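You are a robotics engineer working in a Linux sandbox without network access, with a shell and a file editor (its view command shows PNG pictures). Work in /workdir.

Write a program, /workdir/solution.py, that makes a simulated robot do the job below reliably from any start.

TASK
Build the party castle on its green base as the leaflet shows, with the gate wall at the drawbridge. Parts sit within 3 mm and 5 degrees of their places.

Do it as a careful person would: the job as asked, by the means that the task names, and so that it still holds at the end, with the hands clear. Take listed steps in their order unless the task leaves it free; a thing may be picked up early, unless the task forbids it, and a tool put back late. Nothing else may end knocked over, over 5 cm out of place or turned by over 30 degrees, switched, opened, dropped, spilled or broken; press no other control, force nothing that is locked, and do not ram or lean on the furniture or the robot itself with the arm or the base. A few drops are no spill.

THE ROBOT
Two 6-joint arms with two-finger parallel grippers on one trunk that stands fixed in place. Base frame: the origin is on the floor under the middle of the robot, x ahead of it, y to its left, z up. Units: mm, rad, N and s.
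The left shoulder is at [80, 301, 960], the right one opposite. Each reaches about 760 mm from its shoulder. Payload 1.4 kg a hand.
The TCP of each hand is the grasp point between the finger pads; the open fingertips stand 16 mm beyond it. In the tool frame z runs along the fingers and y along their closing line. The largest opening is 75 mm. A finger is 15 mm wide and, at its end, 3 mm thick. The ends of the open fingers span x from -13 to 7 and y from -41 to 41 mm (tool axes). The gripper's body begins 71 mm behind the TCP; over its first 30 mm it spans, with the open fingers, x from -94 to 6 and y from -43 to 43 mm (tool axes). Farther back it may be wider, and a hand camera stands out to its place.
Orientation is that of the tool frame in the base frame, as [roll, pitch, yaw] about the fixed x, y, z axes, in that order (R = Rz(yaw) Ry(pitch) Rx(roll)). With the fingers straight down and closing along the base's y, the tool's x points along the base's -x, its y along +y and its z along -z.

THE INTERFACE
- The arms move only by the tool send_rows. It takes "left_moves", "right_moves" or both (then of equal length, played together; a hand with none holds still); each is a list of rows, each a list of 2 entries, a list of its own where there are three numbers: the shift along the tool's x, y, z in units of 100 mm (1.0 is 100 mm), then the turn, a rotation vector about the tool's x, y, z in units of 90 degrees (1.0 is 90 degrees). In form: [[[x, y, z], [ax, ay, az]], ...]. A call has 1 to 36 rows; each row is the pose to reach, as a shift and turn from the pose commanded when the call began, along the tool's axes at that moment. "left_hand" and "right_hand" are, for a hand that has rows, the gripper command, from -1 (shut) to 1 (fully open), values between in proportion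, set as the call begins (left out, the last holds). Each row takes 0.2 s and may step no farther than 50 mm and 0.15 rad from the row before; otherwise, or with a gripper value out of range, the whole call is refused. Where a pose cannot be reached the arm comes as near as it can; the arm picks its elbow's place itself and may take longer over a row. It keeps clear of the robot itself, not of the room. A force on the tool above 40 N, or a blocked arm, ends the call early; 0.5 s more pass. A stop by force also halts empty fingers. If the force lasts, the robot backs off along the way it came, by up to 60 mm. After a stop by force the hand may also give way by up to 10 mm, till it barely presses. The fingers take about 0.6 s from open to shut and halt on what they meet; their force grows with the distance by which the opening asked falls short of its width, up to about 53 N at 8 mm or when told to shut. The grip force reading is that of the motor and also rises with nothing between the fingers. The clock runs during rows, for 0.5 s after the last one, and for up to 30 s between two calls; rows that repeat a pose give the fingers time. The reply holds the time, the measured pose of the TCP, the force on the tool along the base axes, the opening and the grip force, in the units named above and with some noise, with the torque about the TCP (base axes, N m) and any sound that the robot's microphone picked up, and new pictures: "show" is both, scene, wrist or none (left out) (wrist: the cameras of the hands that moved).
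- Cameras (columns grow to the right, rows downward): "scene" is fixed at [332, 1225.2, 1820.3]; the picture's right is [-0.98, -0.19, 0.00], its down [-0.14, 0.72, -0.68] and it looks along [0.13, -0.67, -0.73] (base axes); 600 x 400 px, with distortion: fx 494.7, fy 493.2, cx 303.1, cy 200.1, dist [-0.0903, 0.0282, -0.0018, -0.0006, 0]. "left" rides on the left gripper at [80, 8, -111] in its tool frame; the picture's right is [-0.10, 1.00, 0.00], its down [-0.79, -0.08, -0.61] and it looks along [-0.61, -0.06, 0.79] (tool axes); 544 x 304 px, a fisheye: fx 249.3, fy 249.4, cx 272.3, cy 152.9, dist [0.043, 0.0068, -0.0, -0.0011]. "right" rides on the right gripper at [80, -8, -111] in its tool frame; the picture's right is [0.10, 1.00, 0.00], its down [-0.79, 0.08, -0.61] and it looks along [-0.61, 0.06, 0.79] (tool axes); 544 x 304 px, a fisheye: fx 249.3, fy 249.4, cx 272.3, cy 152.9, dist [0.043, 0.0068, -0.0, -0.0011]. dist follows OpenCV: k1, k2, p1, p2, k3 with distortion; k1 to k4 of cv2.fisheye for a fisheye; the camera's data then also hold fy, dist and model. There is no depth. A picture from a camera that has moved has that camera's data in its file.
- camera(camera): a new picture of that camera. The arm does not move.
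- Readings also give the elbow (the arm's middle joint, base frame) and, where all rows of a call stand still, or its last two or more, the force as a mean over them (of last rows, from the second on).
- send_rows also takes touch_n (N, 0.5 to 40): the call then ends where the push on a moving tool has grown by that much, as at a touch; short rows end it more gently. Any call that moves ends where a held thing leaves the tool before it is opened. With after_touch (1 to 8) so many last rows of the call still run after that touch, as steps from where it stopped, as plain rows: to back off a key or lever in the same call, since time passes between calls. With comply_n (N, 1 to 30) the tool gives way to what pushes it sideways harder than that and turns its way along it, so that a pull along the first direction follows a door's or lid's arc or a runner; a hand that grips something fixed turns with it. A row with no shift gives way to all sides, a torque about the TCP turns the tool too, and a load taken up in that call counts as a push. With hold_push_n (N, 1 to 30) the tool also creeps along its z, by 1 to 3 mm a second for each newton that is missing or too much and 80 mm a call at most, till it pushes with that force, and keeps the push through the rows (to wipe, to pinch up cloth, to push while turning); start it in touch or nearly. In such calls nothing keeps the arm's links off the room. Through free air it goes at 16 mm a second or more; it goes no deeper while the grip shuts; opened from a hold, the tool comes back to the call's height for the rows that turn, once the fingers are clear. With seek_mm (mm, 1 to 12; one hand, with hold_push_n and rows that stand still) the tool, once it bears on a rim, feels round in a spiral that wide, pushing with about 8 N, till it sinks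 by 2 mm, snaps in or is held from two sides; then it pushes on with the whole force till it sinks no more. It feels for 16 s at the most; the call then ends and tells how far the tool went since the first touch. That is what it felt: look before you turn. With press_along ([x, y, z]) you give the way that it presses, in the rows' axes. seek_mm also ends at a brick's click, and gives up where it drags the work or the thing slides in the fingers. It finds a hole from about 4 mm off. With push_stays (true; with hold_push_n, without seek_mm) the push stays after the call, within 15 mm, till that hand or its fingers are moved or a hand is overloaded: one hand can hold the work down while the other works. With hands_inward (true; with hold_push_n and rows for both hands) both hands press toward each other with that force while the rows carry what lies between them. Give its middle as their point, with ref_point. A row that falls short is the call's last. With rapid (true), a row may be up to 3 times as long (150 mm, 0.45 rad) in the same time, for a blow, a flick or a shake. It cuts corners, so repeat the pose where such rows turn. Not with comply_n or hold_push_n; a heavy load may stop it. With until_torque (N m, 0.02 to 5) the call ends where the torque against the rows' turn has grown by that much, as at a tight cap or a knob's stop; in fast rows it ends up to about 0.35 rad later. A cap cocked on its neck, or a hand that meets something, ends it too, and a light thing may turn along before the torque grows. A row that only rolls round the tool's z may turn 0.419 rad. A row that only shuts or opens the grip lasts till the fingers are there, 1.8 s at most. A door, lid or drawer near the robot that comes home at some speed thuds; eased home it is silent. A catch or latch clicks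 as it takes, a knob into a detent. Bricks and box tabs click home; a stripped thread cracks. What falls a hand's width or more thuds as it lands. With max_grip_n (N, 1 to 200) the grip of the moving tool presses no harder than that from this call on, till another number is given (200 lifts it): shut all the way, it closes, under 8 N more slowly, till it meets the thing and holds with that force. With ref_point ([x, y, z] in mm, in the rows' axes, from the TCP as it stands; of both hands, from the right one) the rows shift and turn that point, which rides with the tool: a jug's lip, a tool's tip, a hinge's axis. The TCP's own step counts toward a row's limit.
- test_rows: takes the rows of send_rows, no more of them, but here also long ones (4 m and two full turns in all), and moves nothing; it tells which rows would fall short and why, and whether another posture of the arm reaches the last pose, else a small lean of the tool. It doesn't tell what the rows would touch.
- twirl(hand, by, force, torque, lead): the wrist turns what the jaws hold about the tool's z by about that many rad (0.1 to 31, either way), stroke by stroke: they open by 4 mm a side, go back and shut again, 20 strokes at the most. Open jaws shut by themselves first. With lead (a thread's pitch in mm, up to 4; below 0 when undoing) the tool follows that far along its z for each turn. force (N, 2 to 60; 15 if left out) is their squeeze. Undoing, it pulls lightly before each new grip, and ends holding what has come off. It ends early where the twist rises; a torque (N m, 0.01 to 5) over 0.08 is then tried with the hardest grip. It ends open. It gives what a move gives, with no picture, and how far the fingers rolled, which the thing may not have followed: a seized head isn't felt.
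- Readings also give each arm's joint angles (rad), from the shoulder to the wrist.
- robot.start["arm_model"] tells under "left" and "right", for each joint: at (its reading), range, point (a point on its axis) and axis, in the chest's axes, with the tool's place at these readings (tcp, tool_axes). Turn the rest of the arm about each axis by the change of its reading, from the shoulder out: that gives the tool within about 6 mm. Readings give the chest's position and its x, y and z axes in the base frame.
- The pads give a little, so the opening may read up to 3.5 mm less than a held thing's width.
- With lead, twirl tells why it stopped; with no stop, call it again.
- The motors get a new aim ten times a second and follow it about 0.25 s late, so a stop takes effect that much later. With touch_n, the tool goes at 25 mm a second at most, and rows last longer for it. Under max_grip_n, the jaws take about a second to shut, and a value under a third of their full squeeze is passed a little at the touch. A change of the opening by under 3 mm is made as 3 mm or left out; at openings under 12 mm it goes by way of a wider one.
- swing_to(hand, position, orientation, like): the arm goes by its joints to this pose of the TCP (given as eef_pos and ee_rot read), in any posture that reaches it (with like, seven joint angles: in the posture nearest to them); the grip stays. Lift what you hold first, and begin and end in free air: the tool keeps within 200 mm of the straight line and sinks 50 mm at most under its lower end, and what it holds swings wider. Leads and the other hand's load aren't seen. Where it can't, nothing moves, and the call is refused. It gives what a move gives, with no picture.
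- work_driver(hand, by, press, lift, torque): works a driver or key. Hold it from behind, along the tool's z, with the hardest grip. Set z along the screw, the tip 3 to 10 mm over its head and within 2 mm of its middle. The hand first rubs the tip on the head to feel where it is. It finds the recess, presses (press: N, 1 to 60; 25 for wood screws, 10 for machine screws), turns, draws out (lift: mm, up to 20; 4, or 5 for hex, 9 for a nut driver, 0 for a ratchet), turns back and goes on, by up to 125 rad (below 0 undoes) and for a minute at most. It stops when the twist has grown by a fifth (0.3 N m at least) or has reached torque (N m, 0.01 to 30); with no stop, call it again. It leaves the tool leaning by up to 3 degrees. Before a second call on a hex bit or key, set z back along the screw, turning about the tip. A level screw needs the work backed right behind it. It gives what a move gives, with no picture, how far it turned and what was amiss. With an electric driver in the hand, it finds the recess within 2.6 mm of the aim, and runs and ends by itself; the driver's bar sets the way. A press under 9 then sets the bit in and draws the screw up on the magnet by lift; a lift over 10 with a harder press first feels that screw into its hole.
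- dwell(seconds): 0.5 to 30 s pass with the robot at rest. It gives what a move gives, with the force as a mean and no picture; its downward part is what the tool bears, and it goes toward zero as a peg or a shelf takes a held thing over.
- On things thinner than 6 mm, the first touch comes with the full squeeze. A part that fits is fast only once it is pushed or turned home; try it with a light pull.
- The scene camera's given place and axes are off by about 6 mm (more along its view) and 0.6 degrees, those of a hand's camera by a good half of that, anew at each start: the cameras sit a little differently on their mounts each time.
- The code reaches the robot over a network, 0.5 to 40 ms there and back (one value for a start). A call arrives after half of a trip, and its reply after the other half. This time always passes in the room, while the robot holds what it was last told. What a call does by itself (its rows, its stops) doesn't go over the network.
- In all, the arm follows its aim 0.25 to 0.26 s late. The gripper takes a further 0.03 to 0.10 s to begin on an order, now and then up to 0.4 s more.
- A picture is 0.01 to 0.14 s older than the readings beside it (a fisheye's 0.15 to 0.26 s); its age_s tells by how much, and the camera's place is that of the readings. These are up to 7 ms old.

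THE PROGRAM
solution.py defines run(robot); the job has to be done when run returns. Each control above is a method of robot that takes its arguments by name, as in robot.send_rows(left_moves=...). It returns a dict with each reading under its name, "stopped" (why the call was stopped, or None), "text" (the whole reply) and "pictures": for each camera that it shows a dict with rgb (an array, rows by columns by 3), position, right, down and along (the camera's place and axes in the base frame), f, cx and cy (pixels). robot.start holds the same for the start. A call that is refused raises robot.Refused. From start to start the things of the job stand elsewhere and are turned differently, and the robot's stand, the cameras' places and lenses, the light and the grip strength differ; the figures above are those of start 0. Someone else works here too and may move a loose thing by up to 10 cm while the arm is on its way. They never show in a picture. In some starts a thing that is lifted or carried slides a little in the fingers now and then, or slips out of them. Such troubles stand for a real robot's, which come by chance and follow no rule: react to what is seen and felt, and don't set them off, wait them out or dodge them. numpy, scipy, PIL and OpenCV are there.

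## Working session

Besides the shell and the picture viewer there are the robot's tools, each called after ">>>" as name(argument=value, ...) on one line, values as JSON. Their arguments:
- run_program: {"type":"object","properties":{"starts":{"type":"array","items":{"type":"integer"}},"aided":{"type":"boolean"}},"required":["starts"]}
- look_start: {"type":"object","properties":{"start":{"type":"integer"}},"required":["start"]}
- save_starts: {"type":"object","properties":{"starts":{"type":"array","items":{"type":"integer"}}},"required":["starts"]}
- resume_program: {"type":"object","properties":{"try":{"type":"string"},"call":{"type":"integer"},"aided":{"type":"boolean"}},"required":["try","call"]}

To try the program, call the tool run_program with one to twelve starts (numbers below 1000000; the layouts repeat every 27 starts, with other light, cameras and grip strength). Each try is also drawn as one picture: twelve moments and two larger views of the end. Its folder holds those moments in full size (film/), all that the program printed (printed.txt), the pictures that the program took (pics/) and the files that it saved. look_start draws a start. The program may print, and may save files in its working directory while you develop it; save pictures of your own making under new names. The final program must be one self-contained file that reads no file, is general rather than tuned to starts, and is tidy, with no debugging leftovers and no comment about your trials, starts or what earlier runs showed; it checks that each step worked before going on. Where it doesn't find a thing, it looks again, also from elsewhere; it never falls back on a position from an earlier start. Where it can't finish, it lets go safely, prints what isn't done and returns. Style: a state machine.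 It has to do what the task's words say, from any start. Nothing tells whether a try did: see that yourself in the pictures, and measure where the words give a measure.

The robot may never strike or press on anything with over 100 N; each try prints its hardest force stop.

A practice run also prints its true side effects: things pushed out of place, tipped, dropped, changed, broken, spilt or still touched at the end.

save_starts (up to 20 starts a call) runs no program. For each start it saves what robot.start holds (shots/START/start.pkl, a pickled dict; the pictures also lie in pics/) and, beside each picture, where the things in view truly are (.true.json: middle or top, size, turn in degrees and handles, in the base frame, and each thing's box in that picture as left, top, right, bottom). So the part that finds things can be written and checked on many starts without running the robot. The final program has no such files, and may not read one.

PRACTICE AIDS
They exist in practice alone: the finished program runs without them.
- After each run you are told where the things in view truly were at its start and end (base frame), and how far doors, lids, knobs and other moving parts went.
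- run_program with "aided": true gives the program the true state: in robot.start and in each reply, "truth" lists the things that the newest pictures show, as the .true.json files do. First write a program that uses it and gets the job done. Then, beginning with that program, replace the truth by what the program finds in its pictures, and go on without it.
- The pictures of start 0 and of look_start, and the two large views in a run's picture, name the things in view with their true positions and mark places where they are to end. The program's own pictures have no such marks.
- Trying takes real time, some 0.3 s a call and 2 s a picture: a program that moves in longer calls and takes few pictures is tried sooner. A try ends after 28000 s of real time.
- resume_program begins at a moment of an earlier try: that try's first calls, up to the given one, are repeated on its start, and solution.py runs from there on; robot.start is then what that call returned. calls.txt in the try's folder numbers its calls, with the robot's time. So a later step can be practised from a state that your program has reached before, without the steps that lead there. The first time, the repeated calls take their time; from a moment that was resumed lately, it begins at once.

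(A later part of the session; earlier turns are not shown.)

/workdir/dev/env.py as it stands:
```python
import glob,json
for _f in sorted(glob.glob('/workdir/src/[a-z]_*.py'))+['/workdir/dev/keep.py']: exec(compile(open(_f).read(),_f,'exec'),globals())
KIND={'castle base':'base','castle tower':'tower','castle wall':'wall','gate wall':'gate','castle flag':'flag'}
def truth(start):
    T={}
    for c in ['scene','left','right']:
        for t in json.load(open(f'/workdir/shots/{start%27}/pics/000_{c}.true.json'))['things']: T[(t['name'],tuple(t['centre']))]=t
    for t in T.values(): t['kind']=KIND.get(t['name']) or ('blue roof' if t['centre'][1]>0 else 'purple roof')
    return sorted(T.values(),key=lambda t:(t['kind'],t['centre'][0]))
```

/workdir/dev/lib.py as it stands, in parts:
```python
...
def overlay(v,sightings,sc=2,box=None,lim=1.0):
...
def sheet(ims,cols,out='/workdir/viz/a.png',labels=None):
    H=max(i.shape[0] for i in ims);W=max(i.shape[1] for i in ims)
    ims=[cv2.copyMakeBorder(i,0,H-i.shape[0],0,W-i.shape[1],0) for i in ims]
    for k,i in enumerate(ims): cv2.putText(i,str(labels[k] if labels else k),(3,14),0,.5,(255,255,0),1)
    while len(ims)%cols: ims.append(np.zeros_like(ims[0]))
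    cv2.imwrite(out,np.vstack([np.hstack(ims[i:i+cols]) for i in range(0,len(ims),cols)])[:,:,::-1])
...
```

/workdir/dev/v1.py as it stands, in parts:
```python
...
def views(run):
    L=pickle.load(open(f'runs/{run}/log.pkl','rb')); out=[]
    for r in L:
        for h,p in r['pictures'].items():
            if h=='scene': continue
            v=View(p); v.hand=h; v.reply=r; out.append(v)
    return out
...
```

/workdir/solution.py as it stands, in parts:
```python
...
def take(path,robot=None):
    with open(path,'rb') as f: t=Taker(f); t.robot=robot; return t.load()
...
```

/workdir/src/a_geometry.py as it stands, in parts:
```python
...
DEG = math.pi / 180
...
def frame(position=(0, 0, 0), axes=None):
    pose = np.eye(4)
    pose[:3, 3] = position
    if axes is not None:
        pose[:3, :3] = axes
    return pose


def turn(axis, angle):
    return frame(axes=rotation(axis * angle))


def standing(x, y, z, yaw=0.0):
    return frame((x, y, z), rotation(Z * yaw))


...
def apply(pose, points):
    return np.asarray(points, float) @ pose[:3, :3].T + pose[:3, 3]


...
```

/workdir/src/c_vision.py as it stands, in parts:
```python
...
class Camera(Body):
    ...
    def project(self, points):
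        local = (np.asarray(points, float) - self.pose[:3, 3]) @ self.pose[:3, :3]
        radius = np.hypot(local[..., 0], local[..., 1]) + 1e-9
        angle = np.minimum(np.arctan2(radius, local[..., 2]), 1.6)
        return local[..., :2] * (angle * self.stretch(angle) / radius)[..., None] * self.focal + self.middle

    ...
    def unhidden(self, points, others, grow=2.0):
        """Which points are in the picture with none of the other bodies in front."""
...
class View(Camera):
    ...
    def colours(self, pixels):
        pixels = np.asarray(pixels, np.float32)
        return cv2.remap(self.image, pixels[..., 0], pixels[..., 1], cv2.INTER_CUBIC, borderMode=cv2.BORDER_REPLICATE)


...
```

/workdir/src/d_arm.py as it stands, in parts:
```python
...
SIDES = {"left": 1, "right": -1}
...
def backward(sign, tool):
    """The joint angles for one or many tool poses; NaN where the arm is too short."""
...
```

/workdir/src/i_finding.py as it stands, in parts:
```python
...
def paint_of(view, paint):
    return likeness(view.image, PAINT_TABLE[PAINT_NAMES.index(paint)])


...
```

>>> run_program(starts=[54,55,60,62,71,72,74,80])

```text
start 54: the program ran to its end; ended at 188 s after 96 calls; force stops 0; side effects: none; picture: runs/022_start54/film.png
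truly, at the start (base frame, mm): castle base middle [500.0, 100.0, 739.0], turned -90.0 degrees; castle tower middle [474.0, 573.0, 785.0], turned 91.0 degrees; castle wall middle [511.0, -155.0, 770.0], turned -90.0 degrees; tower roof middle [436.0, 648.0, 757.0], turned 170.0 degrees; castle flag middle [387.0, 313.0, 769.0], turned -90.0 degrees; castle tower middle [490.0, 486.0, 794.0], turned 140.0 degrees; castle wall middle [387.0, -155.0, 770.0], turned -90.0 degrees; tower roof middle [402.0, -300.0, 766.0], turned -147.0 degrees; castle flag middle [449.0, 313.0, 769.0], turned -90.0 degrees; castle tower middle [513.0, 633.0, 752.0], turned 13.0 degrees; castle wall middle [573.0, -155.0, 770.0], turned -90.0 degrees; tower roof middle [680.0, -348.0, 757.0], turned -140.0 degrees; castle flag middle [511.0, 313.0, 769.0], turned -90.0 degrees; castle tower middle [604.0, 404.0, 794.0], turned -18.0 degrees; gate wall middle [449.0, -155.0, 778.0], turned -90.0 degrees; tower roof middle [327.0, 205.0, 757.0], turned -148.0 degrees
truly, at the end (base frame, mm): castle base middle [500.0, 100.0, 739.0], turned -90.0 degrees; castle tower middle [474.0, 573.0, 785.0], turned 91.0 degrees; castle wall middle [511.0, -155.0, 770.0], turned -90.0 degrees; tower roof middle [436.0, 648.0, 757.0], turned 170.0 degrees; castle flag middle [387.0, 313.0, 769.0], turned -90.0 degrees; castle tower middle [490.0, 486.0, 794.0], turned 140.0 degrees; castle wall middle [387.0, -155.0, 770.0], turned -90.0 degrees; tower roof middle [402.0, -300.0, 766.0], turned -147.0 degrees; castle flag middle [449.0, 313.0, 769.0], turned -90.0 degrees; castle tower middle [513.0, 633.0, 752.0], turned 13.0 degrees; castle wall middle [573.0, -155.0, 770.0], turned -90.0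 degrees; tower roof middle [680.0, -348.0, 757.0], turned -140.0 degrees; castle flag middle [511.0, 313.0, 769.0], turned -90.0 degrees; castle tower middle [604.0, 404.0, 794.0], turned -18.0 degrees; gate wall middle [449.0, -155.0, 778.0], turned -90.0 degrees; tower roof middle [327.0, 205.0, 757.0], turned -148.0 degrees
base [509.75  98.01] -89 17.0
24 [1.8 4.2 9.9] [487.25 100.51] -90.0 136.9
15 188.2 cpu 4 96

start 55: the program ran to its end; ended at 174 s after 96 calls; force stops 0; side effects: none; picture: runs/022_start55/film.png
truly, at the start (base frame, mm): castle base middle [514.0, 89.0, 739.0], turned -110.0 degrees; castle tower middle [444.0, 639.0, 785.0], turned 105.0 degrees; castle wall middle [567.0, -152.0, 770.0], turned -89.0 degrees; tower roof middle [460.0, 527.0, 766.0], turned 61.0 degrees; castle flag middle [437.0, 313.0, 769.0], turned -90.0 degrees; castle tower middle [535.0, 415.0, 794.0], turned -94.0 degrees; castle wall middle [443.0, -155.0, 770.0], turned -89.0 degrees; tower roof middle [400.0, -289.0, 766.0], turned -7.0 degrees; castle flag middle [499.0, 313.0, 769.0], turned -90.0 degrees; castle tower middle [608.0, 603.0, 785.0], turned 53.0 degrees; castle wall middle [629.0, -151.0, 770.0], turned -89.0 degrees; tower roof middle [369.0, -176.0, 757.0], turned -2.0 degrees; castle flag middle [561.0, 313.0, 769.0], turned -90.0 degrees; castle tower middle [707.0, 479.0, 785.0], turned 78.0 degrees; gate wall middle [505.0, -154.0, 778.0], turned -89.0 degrees; tower roof middle [370.0, 339.0, 762.0], turned 121.0 degrees
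truly, at the end (base frame, mm): castle base middle [514.0, 89.0, 739.0], turned -110.0 degrees; castle tower middle [444.0, 639.0, 785.0], turned 105.0 degrees; castle wall middle [567.0, -152.0, 770.0], turned -89.0 degrees; tower roof middle [460.0, 527.0, 766.0], turned 61.0 degrees; castle flag middle [437.0, 313.0, 769.0], turned -90.0 degrees; castle tower middle [535.0, 415.0, 794.0], turned -94.0 degrees; castle wall middle [443.0, -155.0, 770.0], turned -89.0 degrees; tower roof middle [400.0, -289.0, 766.0], turned -7.0 degrees; castle flag middle [499.0, 313.0, 769.0], turned -90.0 degrees; castle tower middle [608.0, 603.0, 785.0], turned 53.0 degrees; castle wall middle [629.0, -151.0, 770.0], turned -89.0 degrees; tower roof middle [369.0, -176.0, 757.0], turned -2.0 degrees; castle flag middle [561.0, 313.0, 769.0], turned -90.0 degrees; castle tower middle [707.0, 479.0, 785.0], turned 78.0 degrees; gate wall middle [505.0, -154.0, 778.0], turned -89.0 degrees; tower roof middle [370.0, 339.0, 762.0], turned 121.0 degrees
base [531.22  79.17] -110 14.9
24 [2.1 4.5 5.8] [506.66  90.06] -110.2 123.5
15 174.3 cpu 4 96

start 60: the program ran to its end; ended at 173 s after 96 calls; force stops 0; side effects: none; picture: runs/022_start60/film.png
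truly, at the start (base frame, mm): castle base middle [475.0, 27.0, 739.0], turned -166.0 degrees; castle tower middle [383.0, 535.0, 752.0], turned 32.0 degrees; castle wall middle [517.0, -204.0, 770.0], turned -90.0 degrees; tower roof middle [572.0, 582.0, 757.0], turned -58.0 degrees; castle flag middle [397.0, 233.0, 769.0], turned -85.0 degrees; castle tower middle [461.0, 315.0, 794.0], turned 139.0 degrees; castle wall middle [393.0, -205.0, 770.0], turned -90.0 degrees; tower roof middle [528.0, -342.0, 766.0], turned -129.0 degrees; castle flag middle [459.0, 239.0, 769.0], turned -85.0 degrees; castle tower middle [320.0, 586.0, 785.0], turned 143.0 degrees; castle wall middle [579.0, -204.0, 770.0], turned -90.0 degrees; tower roof middle [701.0, -340.0, 757.0], turned 7.0 degrees; castle flag middle [520.0, 245.0, 769.0], turned -85.0 degrees; castle tower middle [680.0, 438.0, 752.0], turned -52.0 degrees; gate wall middle [455.0, -205.0, 778.0], turned -90.0 degrees; tower roof middle [326.0, 326.0, 763.0], turned 30.0 degrees
truly, at the end (base frame, mm): castle base middle [475.0, 27.0, 739.0], turned -166.0 degrees; castle tower middle [383.0, 535.0, 752.0], turned 32.0 degrees; castle wall middle [517.0, -204.0, 770.0], turned -90.0 degrees; tower roof middle [572.0, 582.0, 757.0], turned -58.0 degrees; castle flag middle [397.0, 233.0, 769.0], turned -85.0 degrees; castle tower middle [461.0, 315.0, 794.0], turned 139.0 degrees; castle wall middle [393.0, -205.0, 770.0], turned -90.0 degrees; tower roof middle [528.0, -342.0, 766.0], turned -129.0 degrees; castle flag middle [459.0, 239.0, 769.0], turned -85.0 degrees; castle tower middle [320.0, 586.0, 785.0], turned 143.0 degrees; castle wall middle [579.0, -204.0, 770.0], turned -90.0 degrees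; tower roof middle [701.0, -340.0, 757.0], turned 7.0 degrees; castle flag middle [520.0, 245.0, 769.0], turned -85.0 degrees; castle tower middle [680.0, 438.0, 752.0], turned -52.0 degrees; gate wall middle [455.0, -205.0, 778.0], turned -90.0 degrees; tower roof middle [326.0, 326.0, 763.0], turned 30.0 degrees
base [456.81  26.24] -165 15.1
24 [2.1 4.1 7.7] [478.99  30.34] -165.7 122.8
15 172.6 cpu 4 96

start 62: the program ran to its end; ended at 186 s after 97 calls; force stops 0; side effects: none; picture: runs/022_start62/film.png
truly, at the start (base frame, mm): castle base middle [394.0, 15.0, 739.0], turned -82.0 degrees; castle tower middle [577.0, 301.0, 752.0], turned 53.0 degrees; castle wall middle [410.0, -242.0, 770.0], turned -96.0 degrees; tower roof middle [429.0, 404.0, 766.0], turned 95.0 degrees; castle flag middle [287.0, 213.0, 769.0], turned -90.0 degrees; castle tower middle [360.0, 302.0, 794.0], turned -99.0 degrees; castle wall middle [287.0, -229.0, 770.0], turned -96.0 degrees; tower roof middle [219.0, -251.0, 762.0], turned -89.0 degrees; castle flag middle [349.0, 213.0, 769.0], turned -90.0 degrees; castle tower middle [310.0, 495.0, 785.0], turned 56.0 degrees; castle wall middle [472.0, -248.0, 770.0], turned -96.0 degrees; tower roof middle [456.0, -435.0, 766.0], turned 120.0 degrees; castle flag middle [411.0, 213.0, 769.0], turned -90.0 degrees; castle tower middle [544.0, 483.0, 785.0], turned 94.0 degrees; gate wall middle [348.0, -236.0, 778.0], turned -96.0 degrees; tower roof middle [285.0, 315.0, 766.0], turned -90.0 degrees
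truly, at the end (base frame, mm): castle base middle [394.0, 15.0, 739.0], turned -82.0 degrees; castle tower middle [577.0, 301.0, 752.0], turned 53.0 degrees; castle wall middle [410.0, -242.0, 770.0], turned -96.0 degrees; tower roof middle [429.0, 404.0, 766.0], turned 95.0 degrees; castle flag middle [287.0, 213.0, 769.0], turned -90.0 degrees; castle tower middle [360.0, 302.0, 794.0], turned -99.0 degrees; castle wall middle [287.0, -229.0, 770.0], turned -96.0 degrees; tower roof middle [219.0, -251.0, 762.0], turned -89.0 degrees; castle flag middle [349.0, 213.0, 769.0], turned -90.0 degrees; castle tower middle [310.0, 495.0, 785.0], turned 56.0 degrees; castle wall middle [472.0, -248.0, 770.0], turned -96.0 degrees; tower roof middle [456.0, -435.0, 766.0], turned 120.0 degrees; castle flag middle [411.0, 213.0, 769.0], turned -90.0 degrees; castle tower middle [544.0, 483.0, 785.0], turned 94.0 degrees; gate wall middle [348.0, -236.0, 778.0], turned -96.0 degrees; tower roof middle [285.0, 315.0, 766.0], turned -90.0 degrees
base [400.6   -9.18] -82 15.3
24 [2.4 4.5 5.4] [379.51  19.73] -81.4 135.7
15 186.0 cpu 4 97

start 71: the program ran to its end; ended at 178 s after 96 calls; force stops 0; side effects: none; picture: runs/022_start71/film.png
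truly, at the start (base frame, mm): castle base middle [502.0, 129.0, 739.0], turned -92.0 degrees; castle tower middle [585.0, 666.0, 752.0], turned -9.0 degrees; castle wall middle [558.0, -118.0, 770.0], turned -73.0 degrees; tower roof middle [421.0, 568.0, 766.0], turned 63.0 degrees; castle flag middle [432.0, 346.0, 769.0], turned -91.0 degrees; castle tower middle [600.0, 454.0, 794.0], turned -50.0 degrees; castle wall middle [439.0, -153.0, 770.0], turned -73.0 degrees; tower roof middle [416.0, -238.0, 766.0], turned -165.0 degrees; castle flag middle [494.0, 345.0, 769.0], turned -91.0 degrees; castle tower middle [726.0, 571.0, 785.0], turned -1.0 degrees; castle wall middle [617.0, -100.0, 770.0], turned -73.0 degrees; tower roof middle [607.0, -283.0, 766.0], turned 8.0 degrees; castle flag middle [556.0, 344.0, 769.0], turned -91.0 degrees; castle tower middle [658.0, 631.0, 785.0], turned 75.0 degrees; gate wall middle [498.0, -135.0, 778.0], turned -73.0 degrees; tower roof middle [389.0, 452.0, 766.0], turned 94.0 degrees
truly, at the end (base frame, mm): castle base middle [502.0, 129.0, 739.0], turned -92.0 degrees; castle tower middle [585.0, 666.0, 752.0], turned -9.0 degrees; castle wall middle [558.0, -118.0, 770.0], turned -73.0 degrees; tower roof middle [421.0, 568.0, 766.0], turned 63.0 degrees; castle flag middle [432.0, 346.0, 769.0], turned -91.0 degrees; castle tower middle [600.0, 454.0, 794.0], turned -50.0 degrees; castle wall middle [439.0, -153.0, 770.0], turned -73.0 degrees; tower roof middle [416.0, -238.0, 766.0], turned -165.0 degrees; castle flag middle [494.0, 345.0, 769.0], turned -91.0 degrees; castle tower middle [726.0, 571.0, 785.0], turned -1.0 degrees; castle wall middle [617.0, -100.0, 770.0], turned -73.0 degrees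; tower roof middle [607.0, -283.0, 766.0], turned 8.0 degrees; castle flag middle [556.0, 344.0, 769.0], turned -91.0 degrees; castle tower middle [658.0, 631.0, 785.0], turned 75.0 degrees; gate wall middle [498.0, -135.0, 778.0], turned -73.0 degrees; tower roof middle [389.0, 452.0, 766.0], turned 94.0 degrees
base [494.71 109.98] -93 16.3
24 [ 2.3  4.  11.5] [501.23 136.38] -91.7 129.0
15 178.4 cpu 4 96

start 72: the program ran to its end; ended at 182 s after 97 calls; force stops 0; side effects: none; picture: runs/022_start72/film.png
truly, at the start (base frame, mm): castle base middle [481.0, 93.0, 739.0], turned -2.0 degrees; castle tower middle [742.0, 303.0, 785.0], turned -3.0 degrees; castle wall middle [569.0, -184.0, 770.0], turned -88.0 degrees; tower roof middle [639.0, 356.0, 766.0], turned -109.0 degrees; castle flag middle [426.0, 271.0, 769.0], turned -92.0 degrees; castle tower middle [527.0, 371.0, 794.0], turned -96.0 degrees; castle wall middle [445.0, -189.0, 770.0], turned -88.0 degrees; tower roof middle [374.0, -102.0, 762.0], turned 91.0 degrees; castle flag middle [488.0, 270.0, 769.0], turned -92.0 degrees; castle tower middle [651.0, 583.0, 752.0], turned 169.0 degrees; castle wall middle [631.0, -181.0, 770.0], turned -88.0 degrees; tower roof middle [520.0, -432.0, 757.0], turned -31.0 degrees; castle flag middle [550.0, 268.0, 769.0], turned -92.0 degrees; castle tower middle [724.0, 443.0, 785.0], turned -72.0 degrees; gate wall middle [507.0, -186.0, 778.0], turned -88.0 degrees; tower roof middle [475.0, 448.0, 766.0], turned 132.0 degrees
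truly, at the end (base frame, mm): castle base middle [481.0, 93.0, 739.0], turned -2.0 degrees; castle tower middle [742.0, 303.0, 785.0], turned -3.0 degrees; castle wall middle [569.0, -184.0, 770.0], turned -88.0 degrees; tower roof middle [639.0, 356.0, 766.0], turned -109.0 degrees; castle flag middle [426.0, 271.0, 769.0], turned -92.0 degrees; castle tower middle [527.0, 371.0, 794.0], turned -96.0 degrees; castle wall middle [445.0, -189.0, 770.0], turned -88.0 degrees; tower roof middle [374.0, -102.0, 762.0], turned 91.0 degrees; castle flag middle [488.0, 270.0, 769.0], turned -92.0 degrees; castle tower middle [651.0, 583.0, 752.0], turned 169.0 degrees; castle wall middle [631.0, -181.0, 770.0], turned -88.0 degrees; tower roof middle [520.0, -432.0, 757.0], turned -31.0 degrees; castle flag middle [550.0, 268.0, 769.0], turned -92.0 degrees; castle tower middle [724.0, 443.0, 785.0], turned -72.0 degrees; gate wall middle [507.0, -186.0, 778.0], turned -88.0 degrees; tower roof middle [475.0, 448.0, 766.0], turned 132.0 degrees
base [481.1   93.15] -2 15.4
24 [2.1 3.3 4.4] [483.49  90.3 ] -2.6 132.6
15 182.0 cpu 4 97

start 74: the program crashed; ended at 140 s after 70 calls; force stops 0; side effects: none; picture: runs/022_start74/film.png
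truly, at the start (base frame, mm): castle base middle [400.0, 50.0, 739.0], turned -90.0 degrees; castle tower middle [579.0, 561.0, 752.0], turned 141.0 degrees; castle wall middle [411.0, -205.0, 770.0], turned -90.0 degrees; tower roof middle [422.0, 539.0, 757.0], turned 171.0 degrees; castle flag middle [287.0, 263.0, 769.0], turned -90.0 degrees; castle tower middle [356.0, 357.0, 794.0], turned -108.0 degrees; castle wall middle [287.0, -205.0, 770.0], turned -90.0 degrees; tower roof middle [262.0, -318.0, 766.0], turned 6.0 degrees; castle flag middle [349.0, 263.0, 769.0], turned -90.0 degrees; castle tower middle [194.0, 559.0, 752.0], turned -136.0 degrees; castle wall middle [473.0, -205.0, 770.0], turned -90.0 degrees; tower roof middle [429.0, -417.0, 762.0], turned -152.0 degrees; castle flag middle [411.0, 263.0, 769.0], turned -90.0 degrees; castle tower middle [505.0, 432.0, 794.0], turned -118.0 degrees; gate wall middle [349.0, -205.0, 778.0], turned -90.0 degrees; tower roof middle [219.0, 225.0, 762.0], turned -22.0 degrees
truly, at the end (base frame, mm): castle base middle [400.0, 50.0, 739.0], turned -90.0 degrees; castle tower middle [579.0, 561.0, 752.0], turned 141.0 degrees; castle wall middle [411.0, -205.0, 770.0], turned -90.0 degrees; tower roof middle [422.0, 539.0, 757.0], turned 171.0 degrees; castle flag middle [287.0, 263.0, 769.0], turned -90.0 degrees; castle tower middle [356.0, 357.0, 794.0], turned -108.0 degrees; castle wall middle [287.0, -205.0, 770.0], turned -90.0 degrees; tower roof middle [262.0, -318.0, 766.0], turned 6.0 degrees; castle flag middle [349.0, 263.0, 769.0], turned -90.0 degrees; castle tower middle [194.0, 559.0, 752.0], turned -136.0 degrees; castle wall middle [473.0, -205.0, 770.0], turned -90.0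 degrees; tower roof middle [429.0, -417.0, 762.0], turned -152.0 degrees; castle flag middle [411.0, 263.0, 769.0], turned -90.0 degrees; castle tower middle [505.0, 432.0, 794.0], turned -118.0 degrees; gate wall middle [349.0, -205.0, 778.0], turned -90.0 degrees; tower roof middle [219.0, 225.0, 762.0], turned -22.0 degrees
base [363.24  61.1 ] -92 15.2
23 [ 2.2  3.6 15.5] [406.4   49.38] -90.1 126.2
Traceback (most recent call last):
  File "solution.py", line 1266, in run
    w.views=w.survey_views(); w.lag=LAG; w.call=rec.calls
            ~~~~~~~~~~~~~~^^
  File "solution.py", line 1191, in survey_views
    views += self.look_down(arm, np.add(circle(80, TABLE + 40, 8), (x, y, 0)), (270, 400))
             ~~~~~~~~~~~~~~^^^^^^^^^^^^^^^^^^^^^^^^^^^^^^^^^^^^^^^^^^^^^^^^^^^^^^^^^^^^^^^
  File "solution.py", line 1134, in look_down
    self.move(arm, posture)
    ~~~~~~~~~^^^^^^^^^^^^^^
  File "solution.py", line 1109, in move
    arm.follow(path, np.clip(10 + clearances, 14, 44))
    ~~~~~~~~~~^^^^^^^^^^^^^^^^^^^^^^^^^^^^^^^^^^^^^^^^
  File "solution.py", line 1260, in follow
    f0(a,path,pace,**o); LAG.append((a.sign,path[-1],path[-1]-path[max(-3,-len(path))],a.joints-path[-1],a.read,a.aim))
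    ~~^^^^^^^^^^^^^^^^^
  File "solution.py", line 1004, in follow
    self.send(aims + aims[-1:] * 2 + [self.aim_for(rows[-1], 0.6 * ways[-1])], **options)
    ~~~~~~~~~^^^^^^^^^^^^^^^^^^^^^^^^^^^^^^^^^^^^^^^^^^^^^^^^^^^^^^^^^^^^^^^^^^^^^^^^^^^^
  File "solution.py", line 989, in send
    raise Trouble("the arm fell short")
<run_path>.Trouble: the arm fell short

start 80: the program crashed; ended at 75 s after 40 calls; force stops 0; side effects: none; picture: runs/022_start80/film.png
truly, at the start (base frame, mm): castle base middle [400.0, 100.0, 739.0], turned -90.0 degrees; castle tower middle [351.0, 648.0, 785.0], turned 94.0 degrees; castle wall middle [411.0, -155.0, 770.0], turned -90.0 degrees; tower roof middle [285.0, 500.0, 766.0], turned -90.0 degrees; castle flag middle [287.0, 313.0, 769.0], turned -90.0 degrees; castle tower middle [393.0, 475.0, 794.0], turned 87.0 degrees; castle wall middle [287.0, -155.0, 770.0], turned -90.0 degrees; tower roof middle [229.0, -143.0, 764.0], turned 174.0 degrees; castle flag middle [349.0, 313.0, 769.0], turned -90.0 degrees; castle tower middle [507.0, 609.0, 785.0], turned 83.0 degrees; castle wall middle [473.0, -155.0, 770.0], turned -90.0 degrees; tower roof middle [259.0, -360.0, 763.0], turned -68.0 degrees; castle flag middle [411.0, 313.0, 769.0], turned -90.0 degrees; castle tower middle [570.0, 414.0, 779.0], turned -168.0 degrees; gate wall middle [349.0, -155.0, 778.0], turned -90.0 degrees; tower roof middle [219.0, 409.0, 762.0], turned -173.0 degrees
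truly, at the end (base frame, mm): castle base middle [400.0, 100.0, 739.0], turned -90.0 degrees; castle tower middle [351.0, 648.0, 785.0], turned 94.0 degrees; castle wall middle [411.0, -155.0, 770.0], turned -90.0 degrees; tower roof middle [285.0, 500.0, 766.0], turned -90.0 degrees; castle flag middle [287.0, 313.0, 769.0], turned -90.0 degrees; castle tower middle [393.0, 475.0, 794.0], turned 87.0 degrees; castle wall middle [287.0, -155.0, 770.0], turned -90.0 degrees; tower roof middle [229.0, -143.0, 764.0], turned 174.0 degrees; castle flag middle [349.0, 313.0, 769.0], turned -90.0 degrees; castle tower middle [507.0, 609.0, 785.0], turned 83.0 degrees; castle wall middle [473.0, -155.0, 770.0], turned -90.0 degrees; tower roof middle [259.0, -360.0, 763.0], turned -68.0 degrees; castle flag middle [411.0, 313.0, 769.0], turned -90.0 degrees; castle tower middle [570.0, 414.0, 779.0], turned -168.0 degrees; gate wall middle [349.0, -155.0, 778.0], turned -90.0 degrees; tower roof middle [219.0, 409.0, 762.0], turned -173.0 degrees
base [386.   117.92] -91 15.0
Traceback (most recent call last):
  File "solution.py", line 1265, in run
    fx,m=w.calibrate(); print(len(fx),np.round(np.sort(m)[[len(m)//2,-3,-1]],1),w.base.pose[:2,3],round(yaw_of(w.base.pose)/DEG,1),rec.clock)
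         ~~~~~~~~~~~^^
  File "solution.py", line 1164, in calibrate
    own = self.base_views(arm, 12)
  File "solution.py", line 1154, in base_views
    self.move(arm, posture)
    ~~~~~~~~~^^^^^^^^^^^^^^
  File "solution.py", line 1109, in move
    arm.follow(path, np.clip(10 + clearances, 14, 44))
    ~~~~~~~~~~^^^^^^^^^^^^^^^^^^^^^^^^^^^^^^^^^^^^^^^^
  File "solution.py", line 1260, in follow
    f0(a,path,pace,**o); LAG.append((a.sign,path[-1],path[-1]-path[max(-3,-len(path))],a.joints-path[-1],a.read,a.aim))
    ~~^^^^^^^^^^^^^^^^^
  File "solution.py", line 1004, in follow
    self.send(aims + aims[-1:] * 2 + [self.aim_for(rows[-1], 0.6 * ways[-1])], **options)
    ~~~~~~~~~^^^^^^^^^^^^^^^^^^^^^^^^^^^^^^^^^^^^^^^^^^^^^^^^^^^^^^^^^^^^^^^^^^^^^^^^^^^^
  File "solution.py", line 989, in send
    raise Trouble("the arm fell short")
<run_path>.Trouble: the arm fell short
```

```bash
cd /workdir && tail -n 3 runs/022_start74/calls.txt | cut -c1-600; tail -n 3 runs/022_start80/calls.txt | cut -c1-600; ls runs/022_start80 runs/022_start54; cat > dev/t22.py <<'EOF'
exec(open('/workdir/dev/env.py').read())
for s in range(0,27,3):
    d=pickle.load(open(f'/workdir/shots/{s}/start.pkl','rb'))
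    print(s,d['chest position'],np.round(np.array(d['chest axes']).ravel(),3),[np.round(backward(SIDES[h],frame(d[h+'_eef_pos'],Rotation.from_euler('xyz',d[h+'_ee_rot']).as_matrix()))-np.array(d[h+'_joint angles'])[[0,1,3,4,5,6]],3) for h in ['left']])
for f in sorted(glob.glob('runs/022*/w.pkl')):
    w=take(f); print(f[9:16],*[ (a.calibration.values[16:19].round(1),(a.calibration.values[19:]*1e3).round(0),(a.calibration.values[:6]*1e3).round(0)) for a in w.arms])
EOF
python3 dev/t22.py | sed 's/array//g'
```

```text
68 136.7 s camera
69 138.8 s send_rows
70 139.6 s swing_to
38 72.6 s camera
39 74.2 s send_rows
40 74.9 s swing_to
runs/022_start54:
calls.txt
film
film.png
pics
printed.txt
solution.py
w.pkl

runs/022_start80:
calls.txt
film
film.png
pics
printed.txt
solution.py
0 [0.1, -0.4, 959.9] [1. 0. 0. 0. 1. 0. 0. 0. 1.] [([-0.,  0., -0., -0., -0.,  0.])]
3 [0.0, -0.1, 960.1] [1. 0. 0. 0. 1. 0. 0. 0. 1.] [([-0.,  0., -0.,  0., -0., -0.])]
6 [-0.1, -0.0, 959.9] [1. 0. 0. 0. 1. 0. 0. 0. 1.] [([ 0., -0., -0., -0.,  0.,  0.])]
9 [0.1, -0.1, 960.0] [1. 0. 0. 0. 1. 0. 0. 0. 1.] [([ 0.,  0.,  0.,  0., -0., -0.])]
12 [0.2, 0.0, 959.9] [1. 0. 0. 0. 1. 0. 0. 0. 1.] [([ 0.,  0., -0.,  0., -0.,  0.])]
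15 [0.0, 0.1, 960.0] [1. 0. 0. 0. 1. 0. 0. 0. 1.] [([ 0., -0.,  0., -0., -0., -0.])]
18 [-0.1, 0.1, 960.1] [1. 0. 0. 0. 1. 0. 0. 0. 1.] [([ 0., -0.,  0., -0.,  0.,  0.])]
21 [-0.0, 0.0, 960.0] [1. 0. 0. 0. 1. 0. 0. 0. 1.] [([-0., -0., -0.,  0.,  0.,  0.])]
24 [0.0, -0.3, 959.9] [1. 0. 0. 0. 1. 0. 0. 0. 1.] [([-0., -0.,  0., -0., -0.,  0.])]
start54 (([ 1.1,  1.4, -1.1]), ([  0., -19.,   0.]), ([-12.,   6.,   4.,  50., -36., -12.])) (([-1.1, -1.4, -2.5]), ([  0., -19.,  -0.]), ([-11.,   4.,   5.,  42., -38.,   3.]))
start55 (([15.7, -0.4, -5. ]), ([  0., -20.,   0.]), ([-3.,  1.,  0., 97., -4., -8.])) (([-15.7,   0.4,   0.8]), ([ -1., -20.,   0.]), ([  8.,   2.,   7., -47.,   7., -12.]))
start60 (([-2. , -1.6,  0.8]), ([ -0., -17.,  -0.]), ([  4.,  -1.,  -1., -28.,  25., -27.])) (([ 2. ,  1.6, -0.7]), ([-2., -7.,  0.]), ([  2.,  -4.,  -2., -17.,  -2.,  20.]))
start62 (([ 0. , -0.6, -2.7]), ([  1., -13.,  -0.]), ([  7.,  -1.,   4.,  60.,  41., -13.])) (([ 0. ,  0.6, -4.1]), ([  2., -15.,   0.]), ([  7.,  -1.,   3.,  42., -26., -36.]))
start71 (([ 5.3, -2.7, -0.3]), ([  0., -23.,  -0.]), ([  1.,   5.,   8.,  22.,  51., -10.])) (([-5.3,  2.7, -0.1]), ([ -1., -24.,   0.]), ([  5.,   5.,   8., -48., -25., -44.]))
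start72 (([-0.1,  0.7,  1.1]), ([  1., -21.,   0.]), ([ -3.,   9.,   2., -10., -26.,  -8.])) (([ 0.1, -0.7, -2.3]), ([ -0., -15.,  -0.]), ([-3.,  3., -4., -1.,  2., -9.]))
```

```bash
cd /workdir && cat > dev/t23.py <<'EOF'
exec(open('/workdir/dev/env.py').read())
w=take(sys.argv[1]+'/w.pkl')
sheet([overlay(v,sc=1) for v in w.views],3)
EOF
python3 dev/t23.py runs/022_start60
```

```text
(no output)
```

View /workdir/viz/a.png

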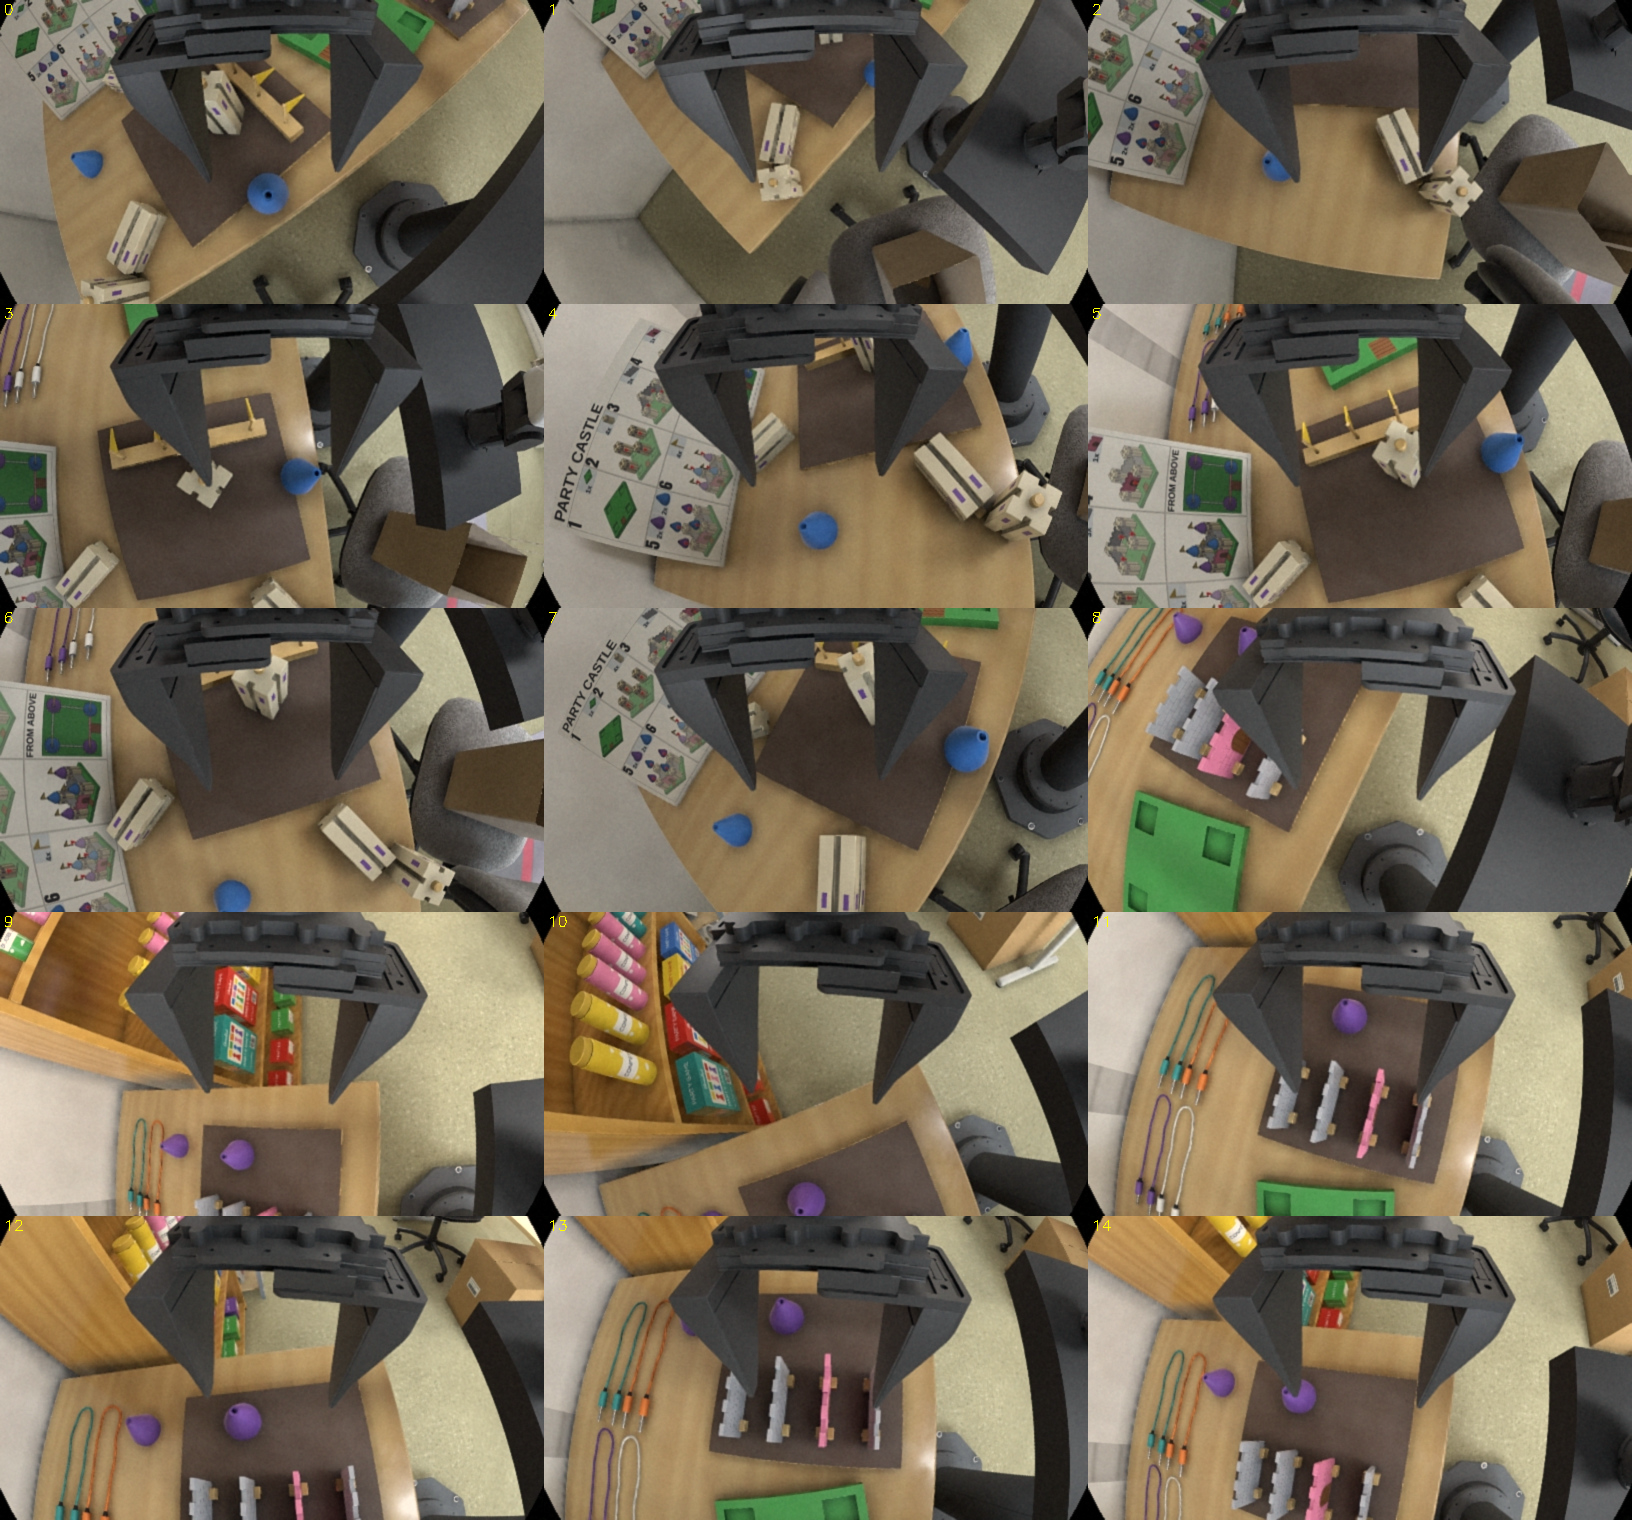

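```bash
cd /workdir && cat > dev/t24.py <<'EOF'
exec(open('/workdir/dev/env.py').read())
ims=[]
for r in sorted(glob.glob('runs/022*/w.pkl'))[:6]:
    w=take(r)
    for k in (6,11):
        v=w.views[k]; m=np.zeros(v.image.shape,np.float32)
        for p,c in dict(cream=(255,255,255),grey=(0,200,200),yellow=(255,255,0),pink=(255,0,100),purple=(150,0,255),blue=(0,0,255),green=(0,160,0),wood=(90,50,0)).items(): m=np.maximum(m,paint_of(v,p)[...,None]*np.array(c,np.float32))
        ims+= [overlay(v,sc=1),m.astype(np.uint8)[::-1,::-1].copy()]
sheet([cv2.resize(i,None,fx=.8,fy=.8,interpolation=cv2.INTER_AREA) for i in ims],4)
EOF
python3 dev/t24.py
```

```text
(no output)
```

View /workdir/viz/a.png

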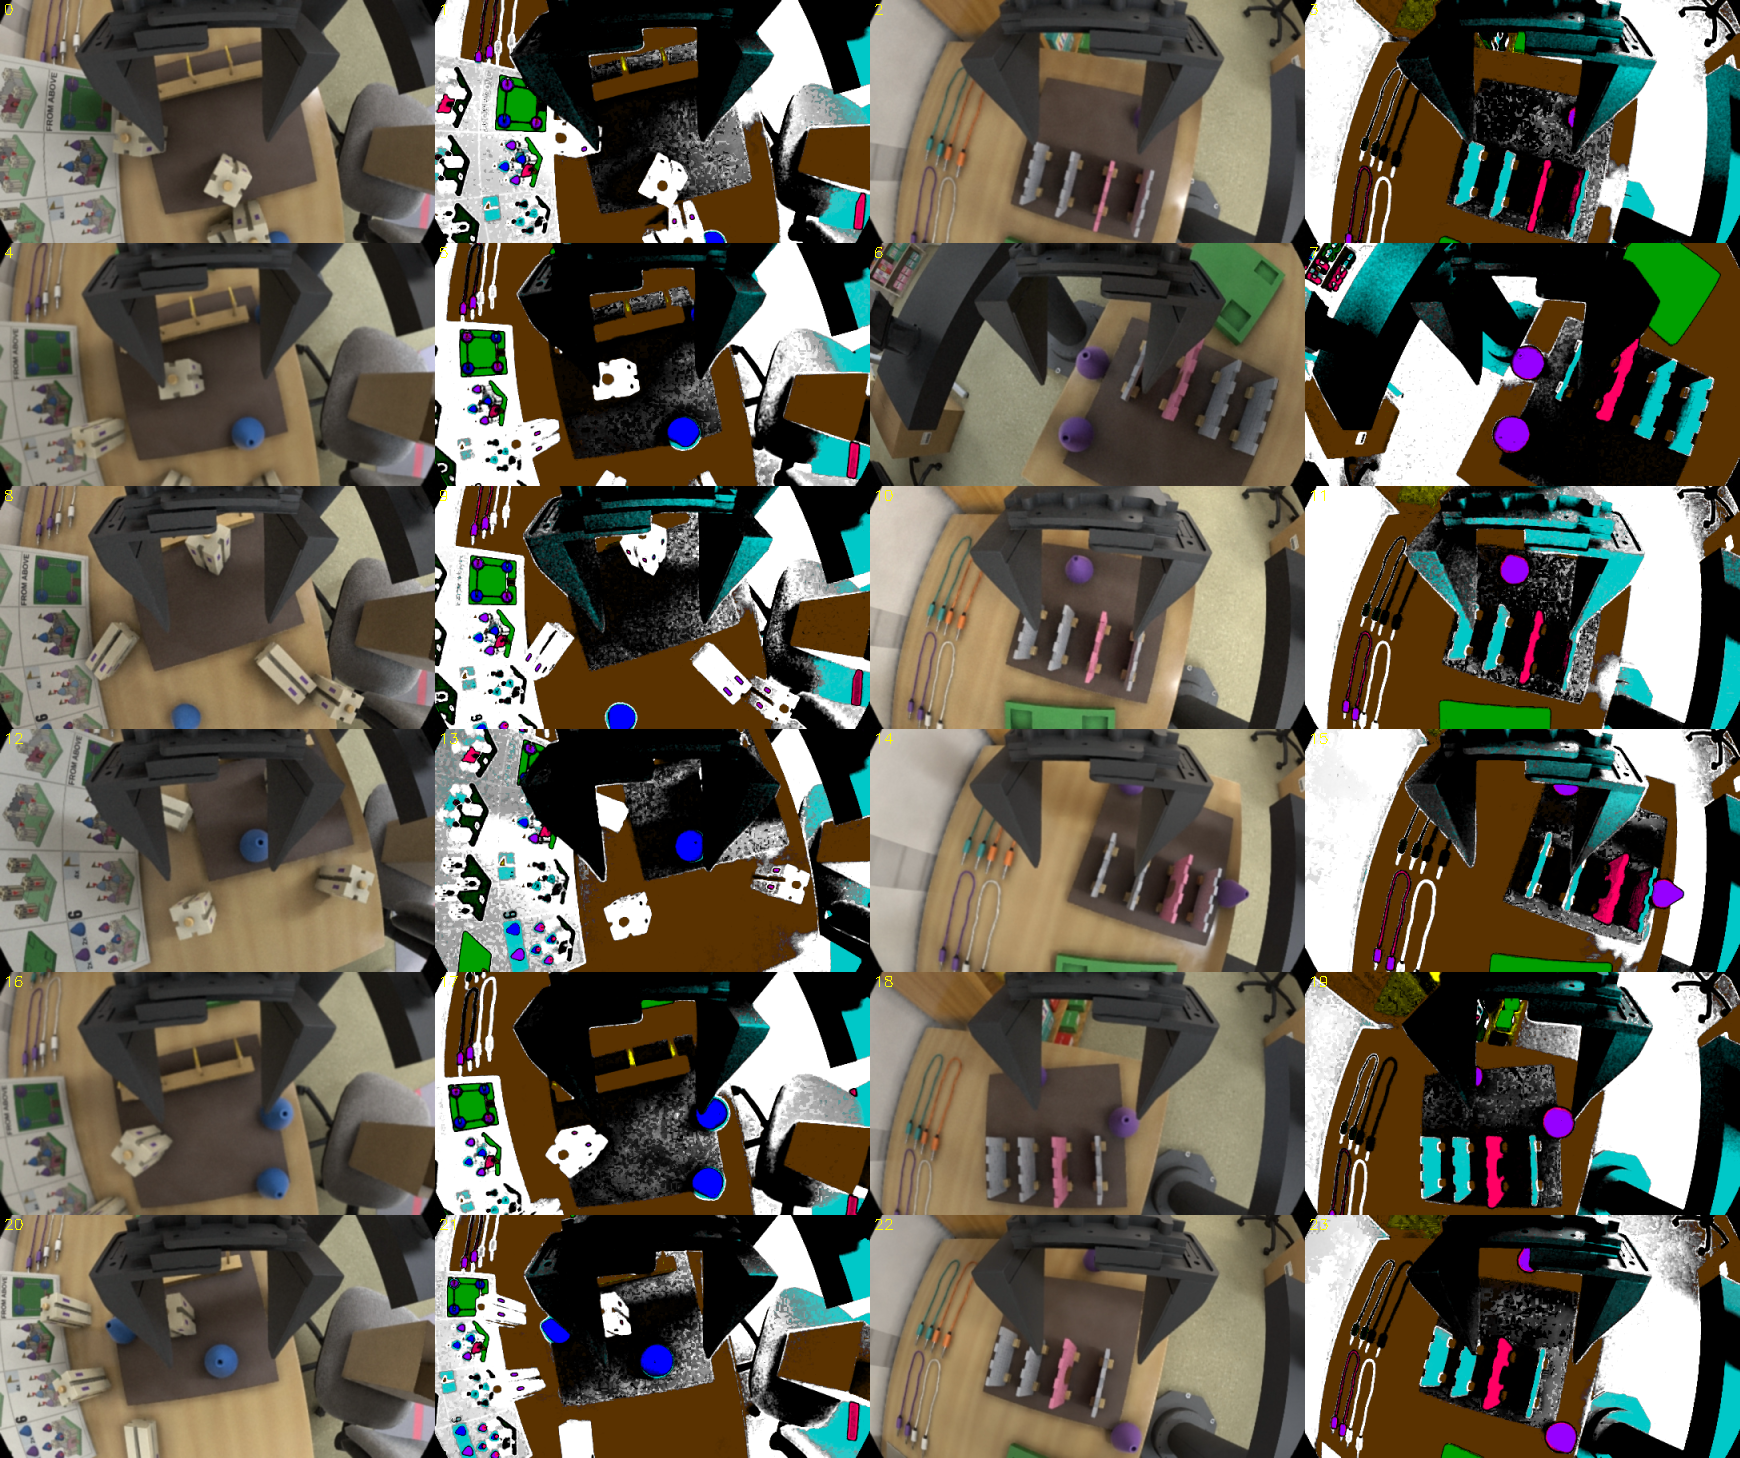

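```bash
cd /workdir && cat > dev/t25.py <<'EOF'
exec(open('/workdir/dev/env.py').read())
from scipy.optimize import minimize
def mosaic(views,P,agg=np.nanmedian):
    C=[]
    for v in views:
        uv=v.project(P); ok=v.unhidden(P.reshape(-1,3),[],4).reshape(P.shape[:2]); c=v.colours(uv); c[~ok]=np.nan; C.append(c)
    return np.array(C)
import warnings; warnings.simplefilter('ignore')
if __name__=='__main__':
  ims=[]
  for r in sorted(glob.glob('runs/022*/w.pkl'))[:6]:
    w=take(r); V=[v for v in w.views if v.arm.sign>0]; st=int(r.split('start')[1].split('/')[0]); fl=[t for t in truth(st) if t['kind']=='flag'][0]['centre']
    def plane(p,us,vs):
        T=standing(p[0],fl[1]+120,730,p[2]*DEG)@turn(Y,-p[1]*DEG); U,W=np.meshgrid(us,vs); return apply(T,np.stack([W,U,0*U],-1))
    def cost(p,step=6):
        C=mosaic(V,plane(p,np.arange(-170,170,step),np.arange(20,240,step)))[...,1]; C=np.log(C+5)
        C=C-np.nanmean(C,(1,2),keepdims=True); n=(~np.isnan(C)).sum(0); return np.nanmean(np.nanvar(C,0,ddof=1)[n>1])/np.nanvar(C)
    best=min((cost(p),p) for p in itertools.product(fl[0]+np.arange(290,380,15),(35,45,55),(-8,0,8)))[1]
    p=minimize(cost,best,method='Nelder-Mead',options=dict(initial_simplex=np.vstack([best,best+np.diag([6,4,3])]),maxfev=90)).x
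    print(st,fl,p,p[0]-fl[0],cost(p))
    M=np.nan_to_num(np.nanmedian(mosaic(V,plane(p,np.arange(270,-270,-1.),np.arange(330,-30,-1.))),0)); ims.append(np.clip(M,0,255).astype(np.uint8))
  sheet(ims,3)
EOF
time python3 dev/t25.py
```

```text
54 [387.0, 313.0, 769.0] [685.4   60.79 -10.28] 298.40287912577946 0.10273194
55 [437.0, 313.0, 769.0] [752.77  59.97  -2.79] 315.77171990691704 0.12880139
60 [397.0, 233.0, 769.0] [736.82  62.42  -1.96] 339.81519993504253 0.13259318
62 [287.0, 213.0, 769.0] [604.55  58.55 -10.39] 317.554146858427 0.11524388
71 [432.0, 346.0, 769.0] [772.04  59.16   3.76] 340.0425858672629 0.1205729
72 [426.0, 271.0, 769.0] [784.44  57.82  -0.95] 358.4445046218392 0.20207493
real	0m18.210s
user	0m23.216s
sys	0m0.779s
```

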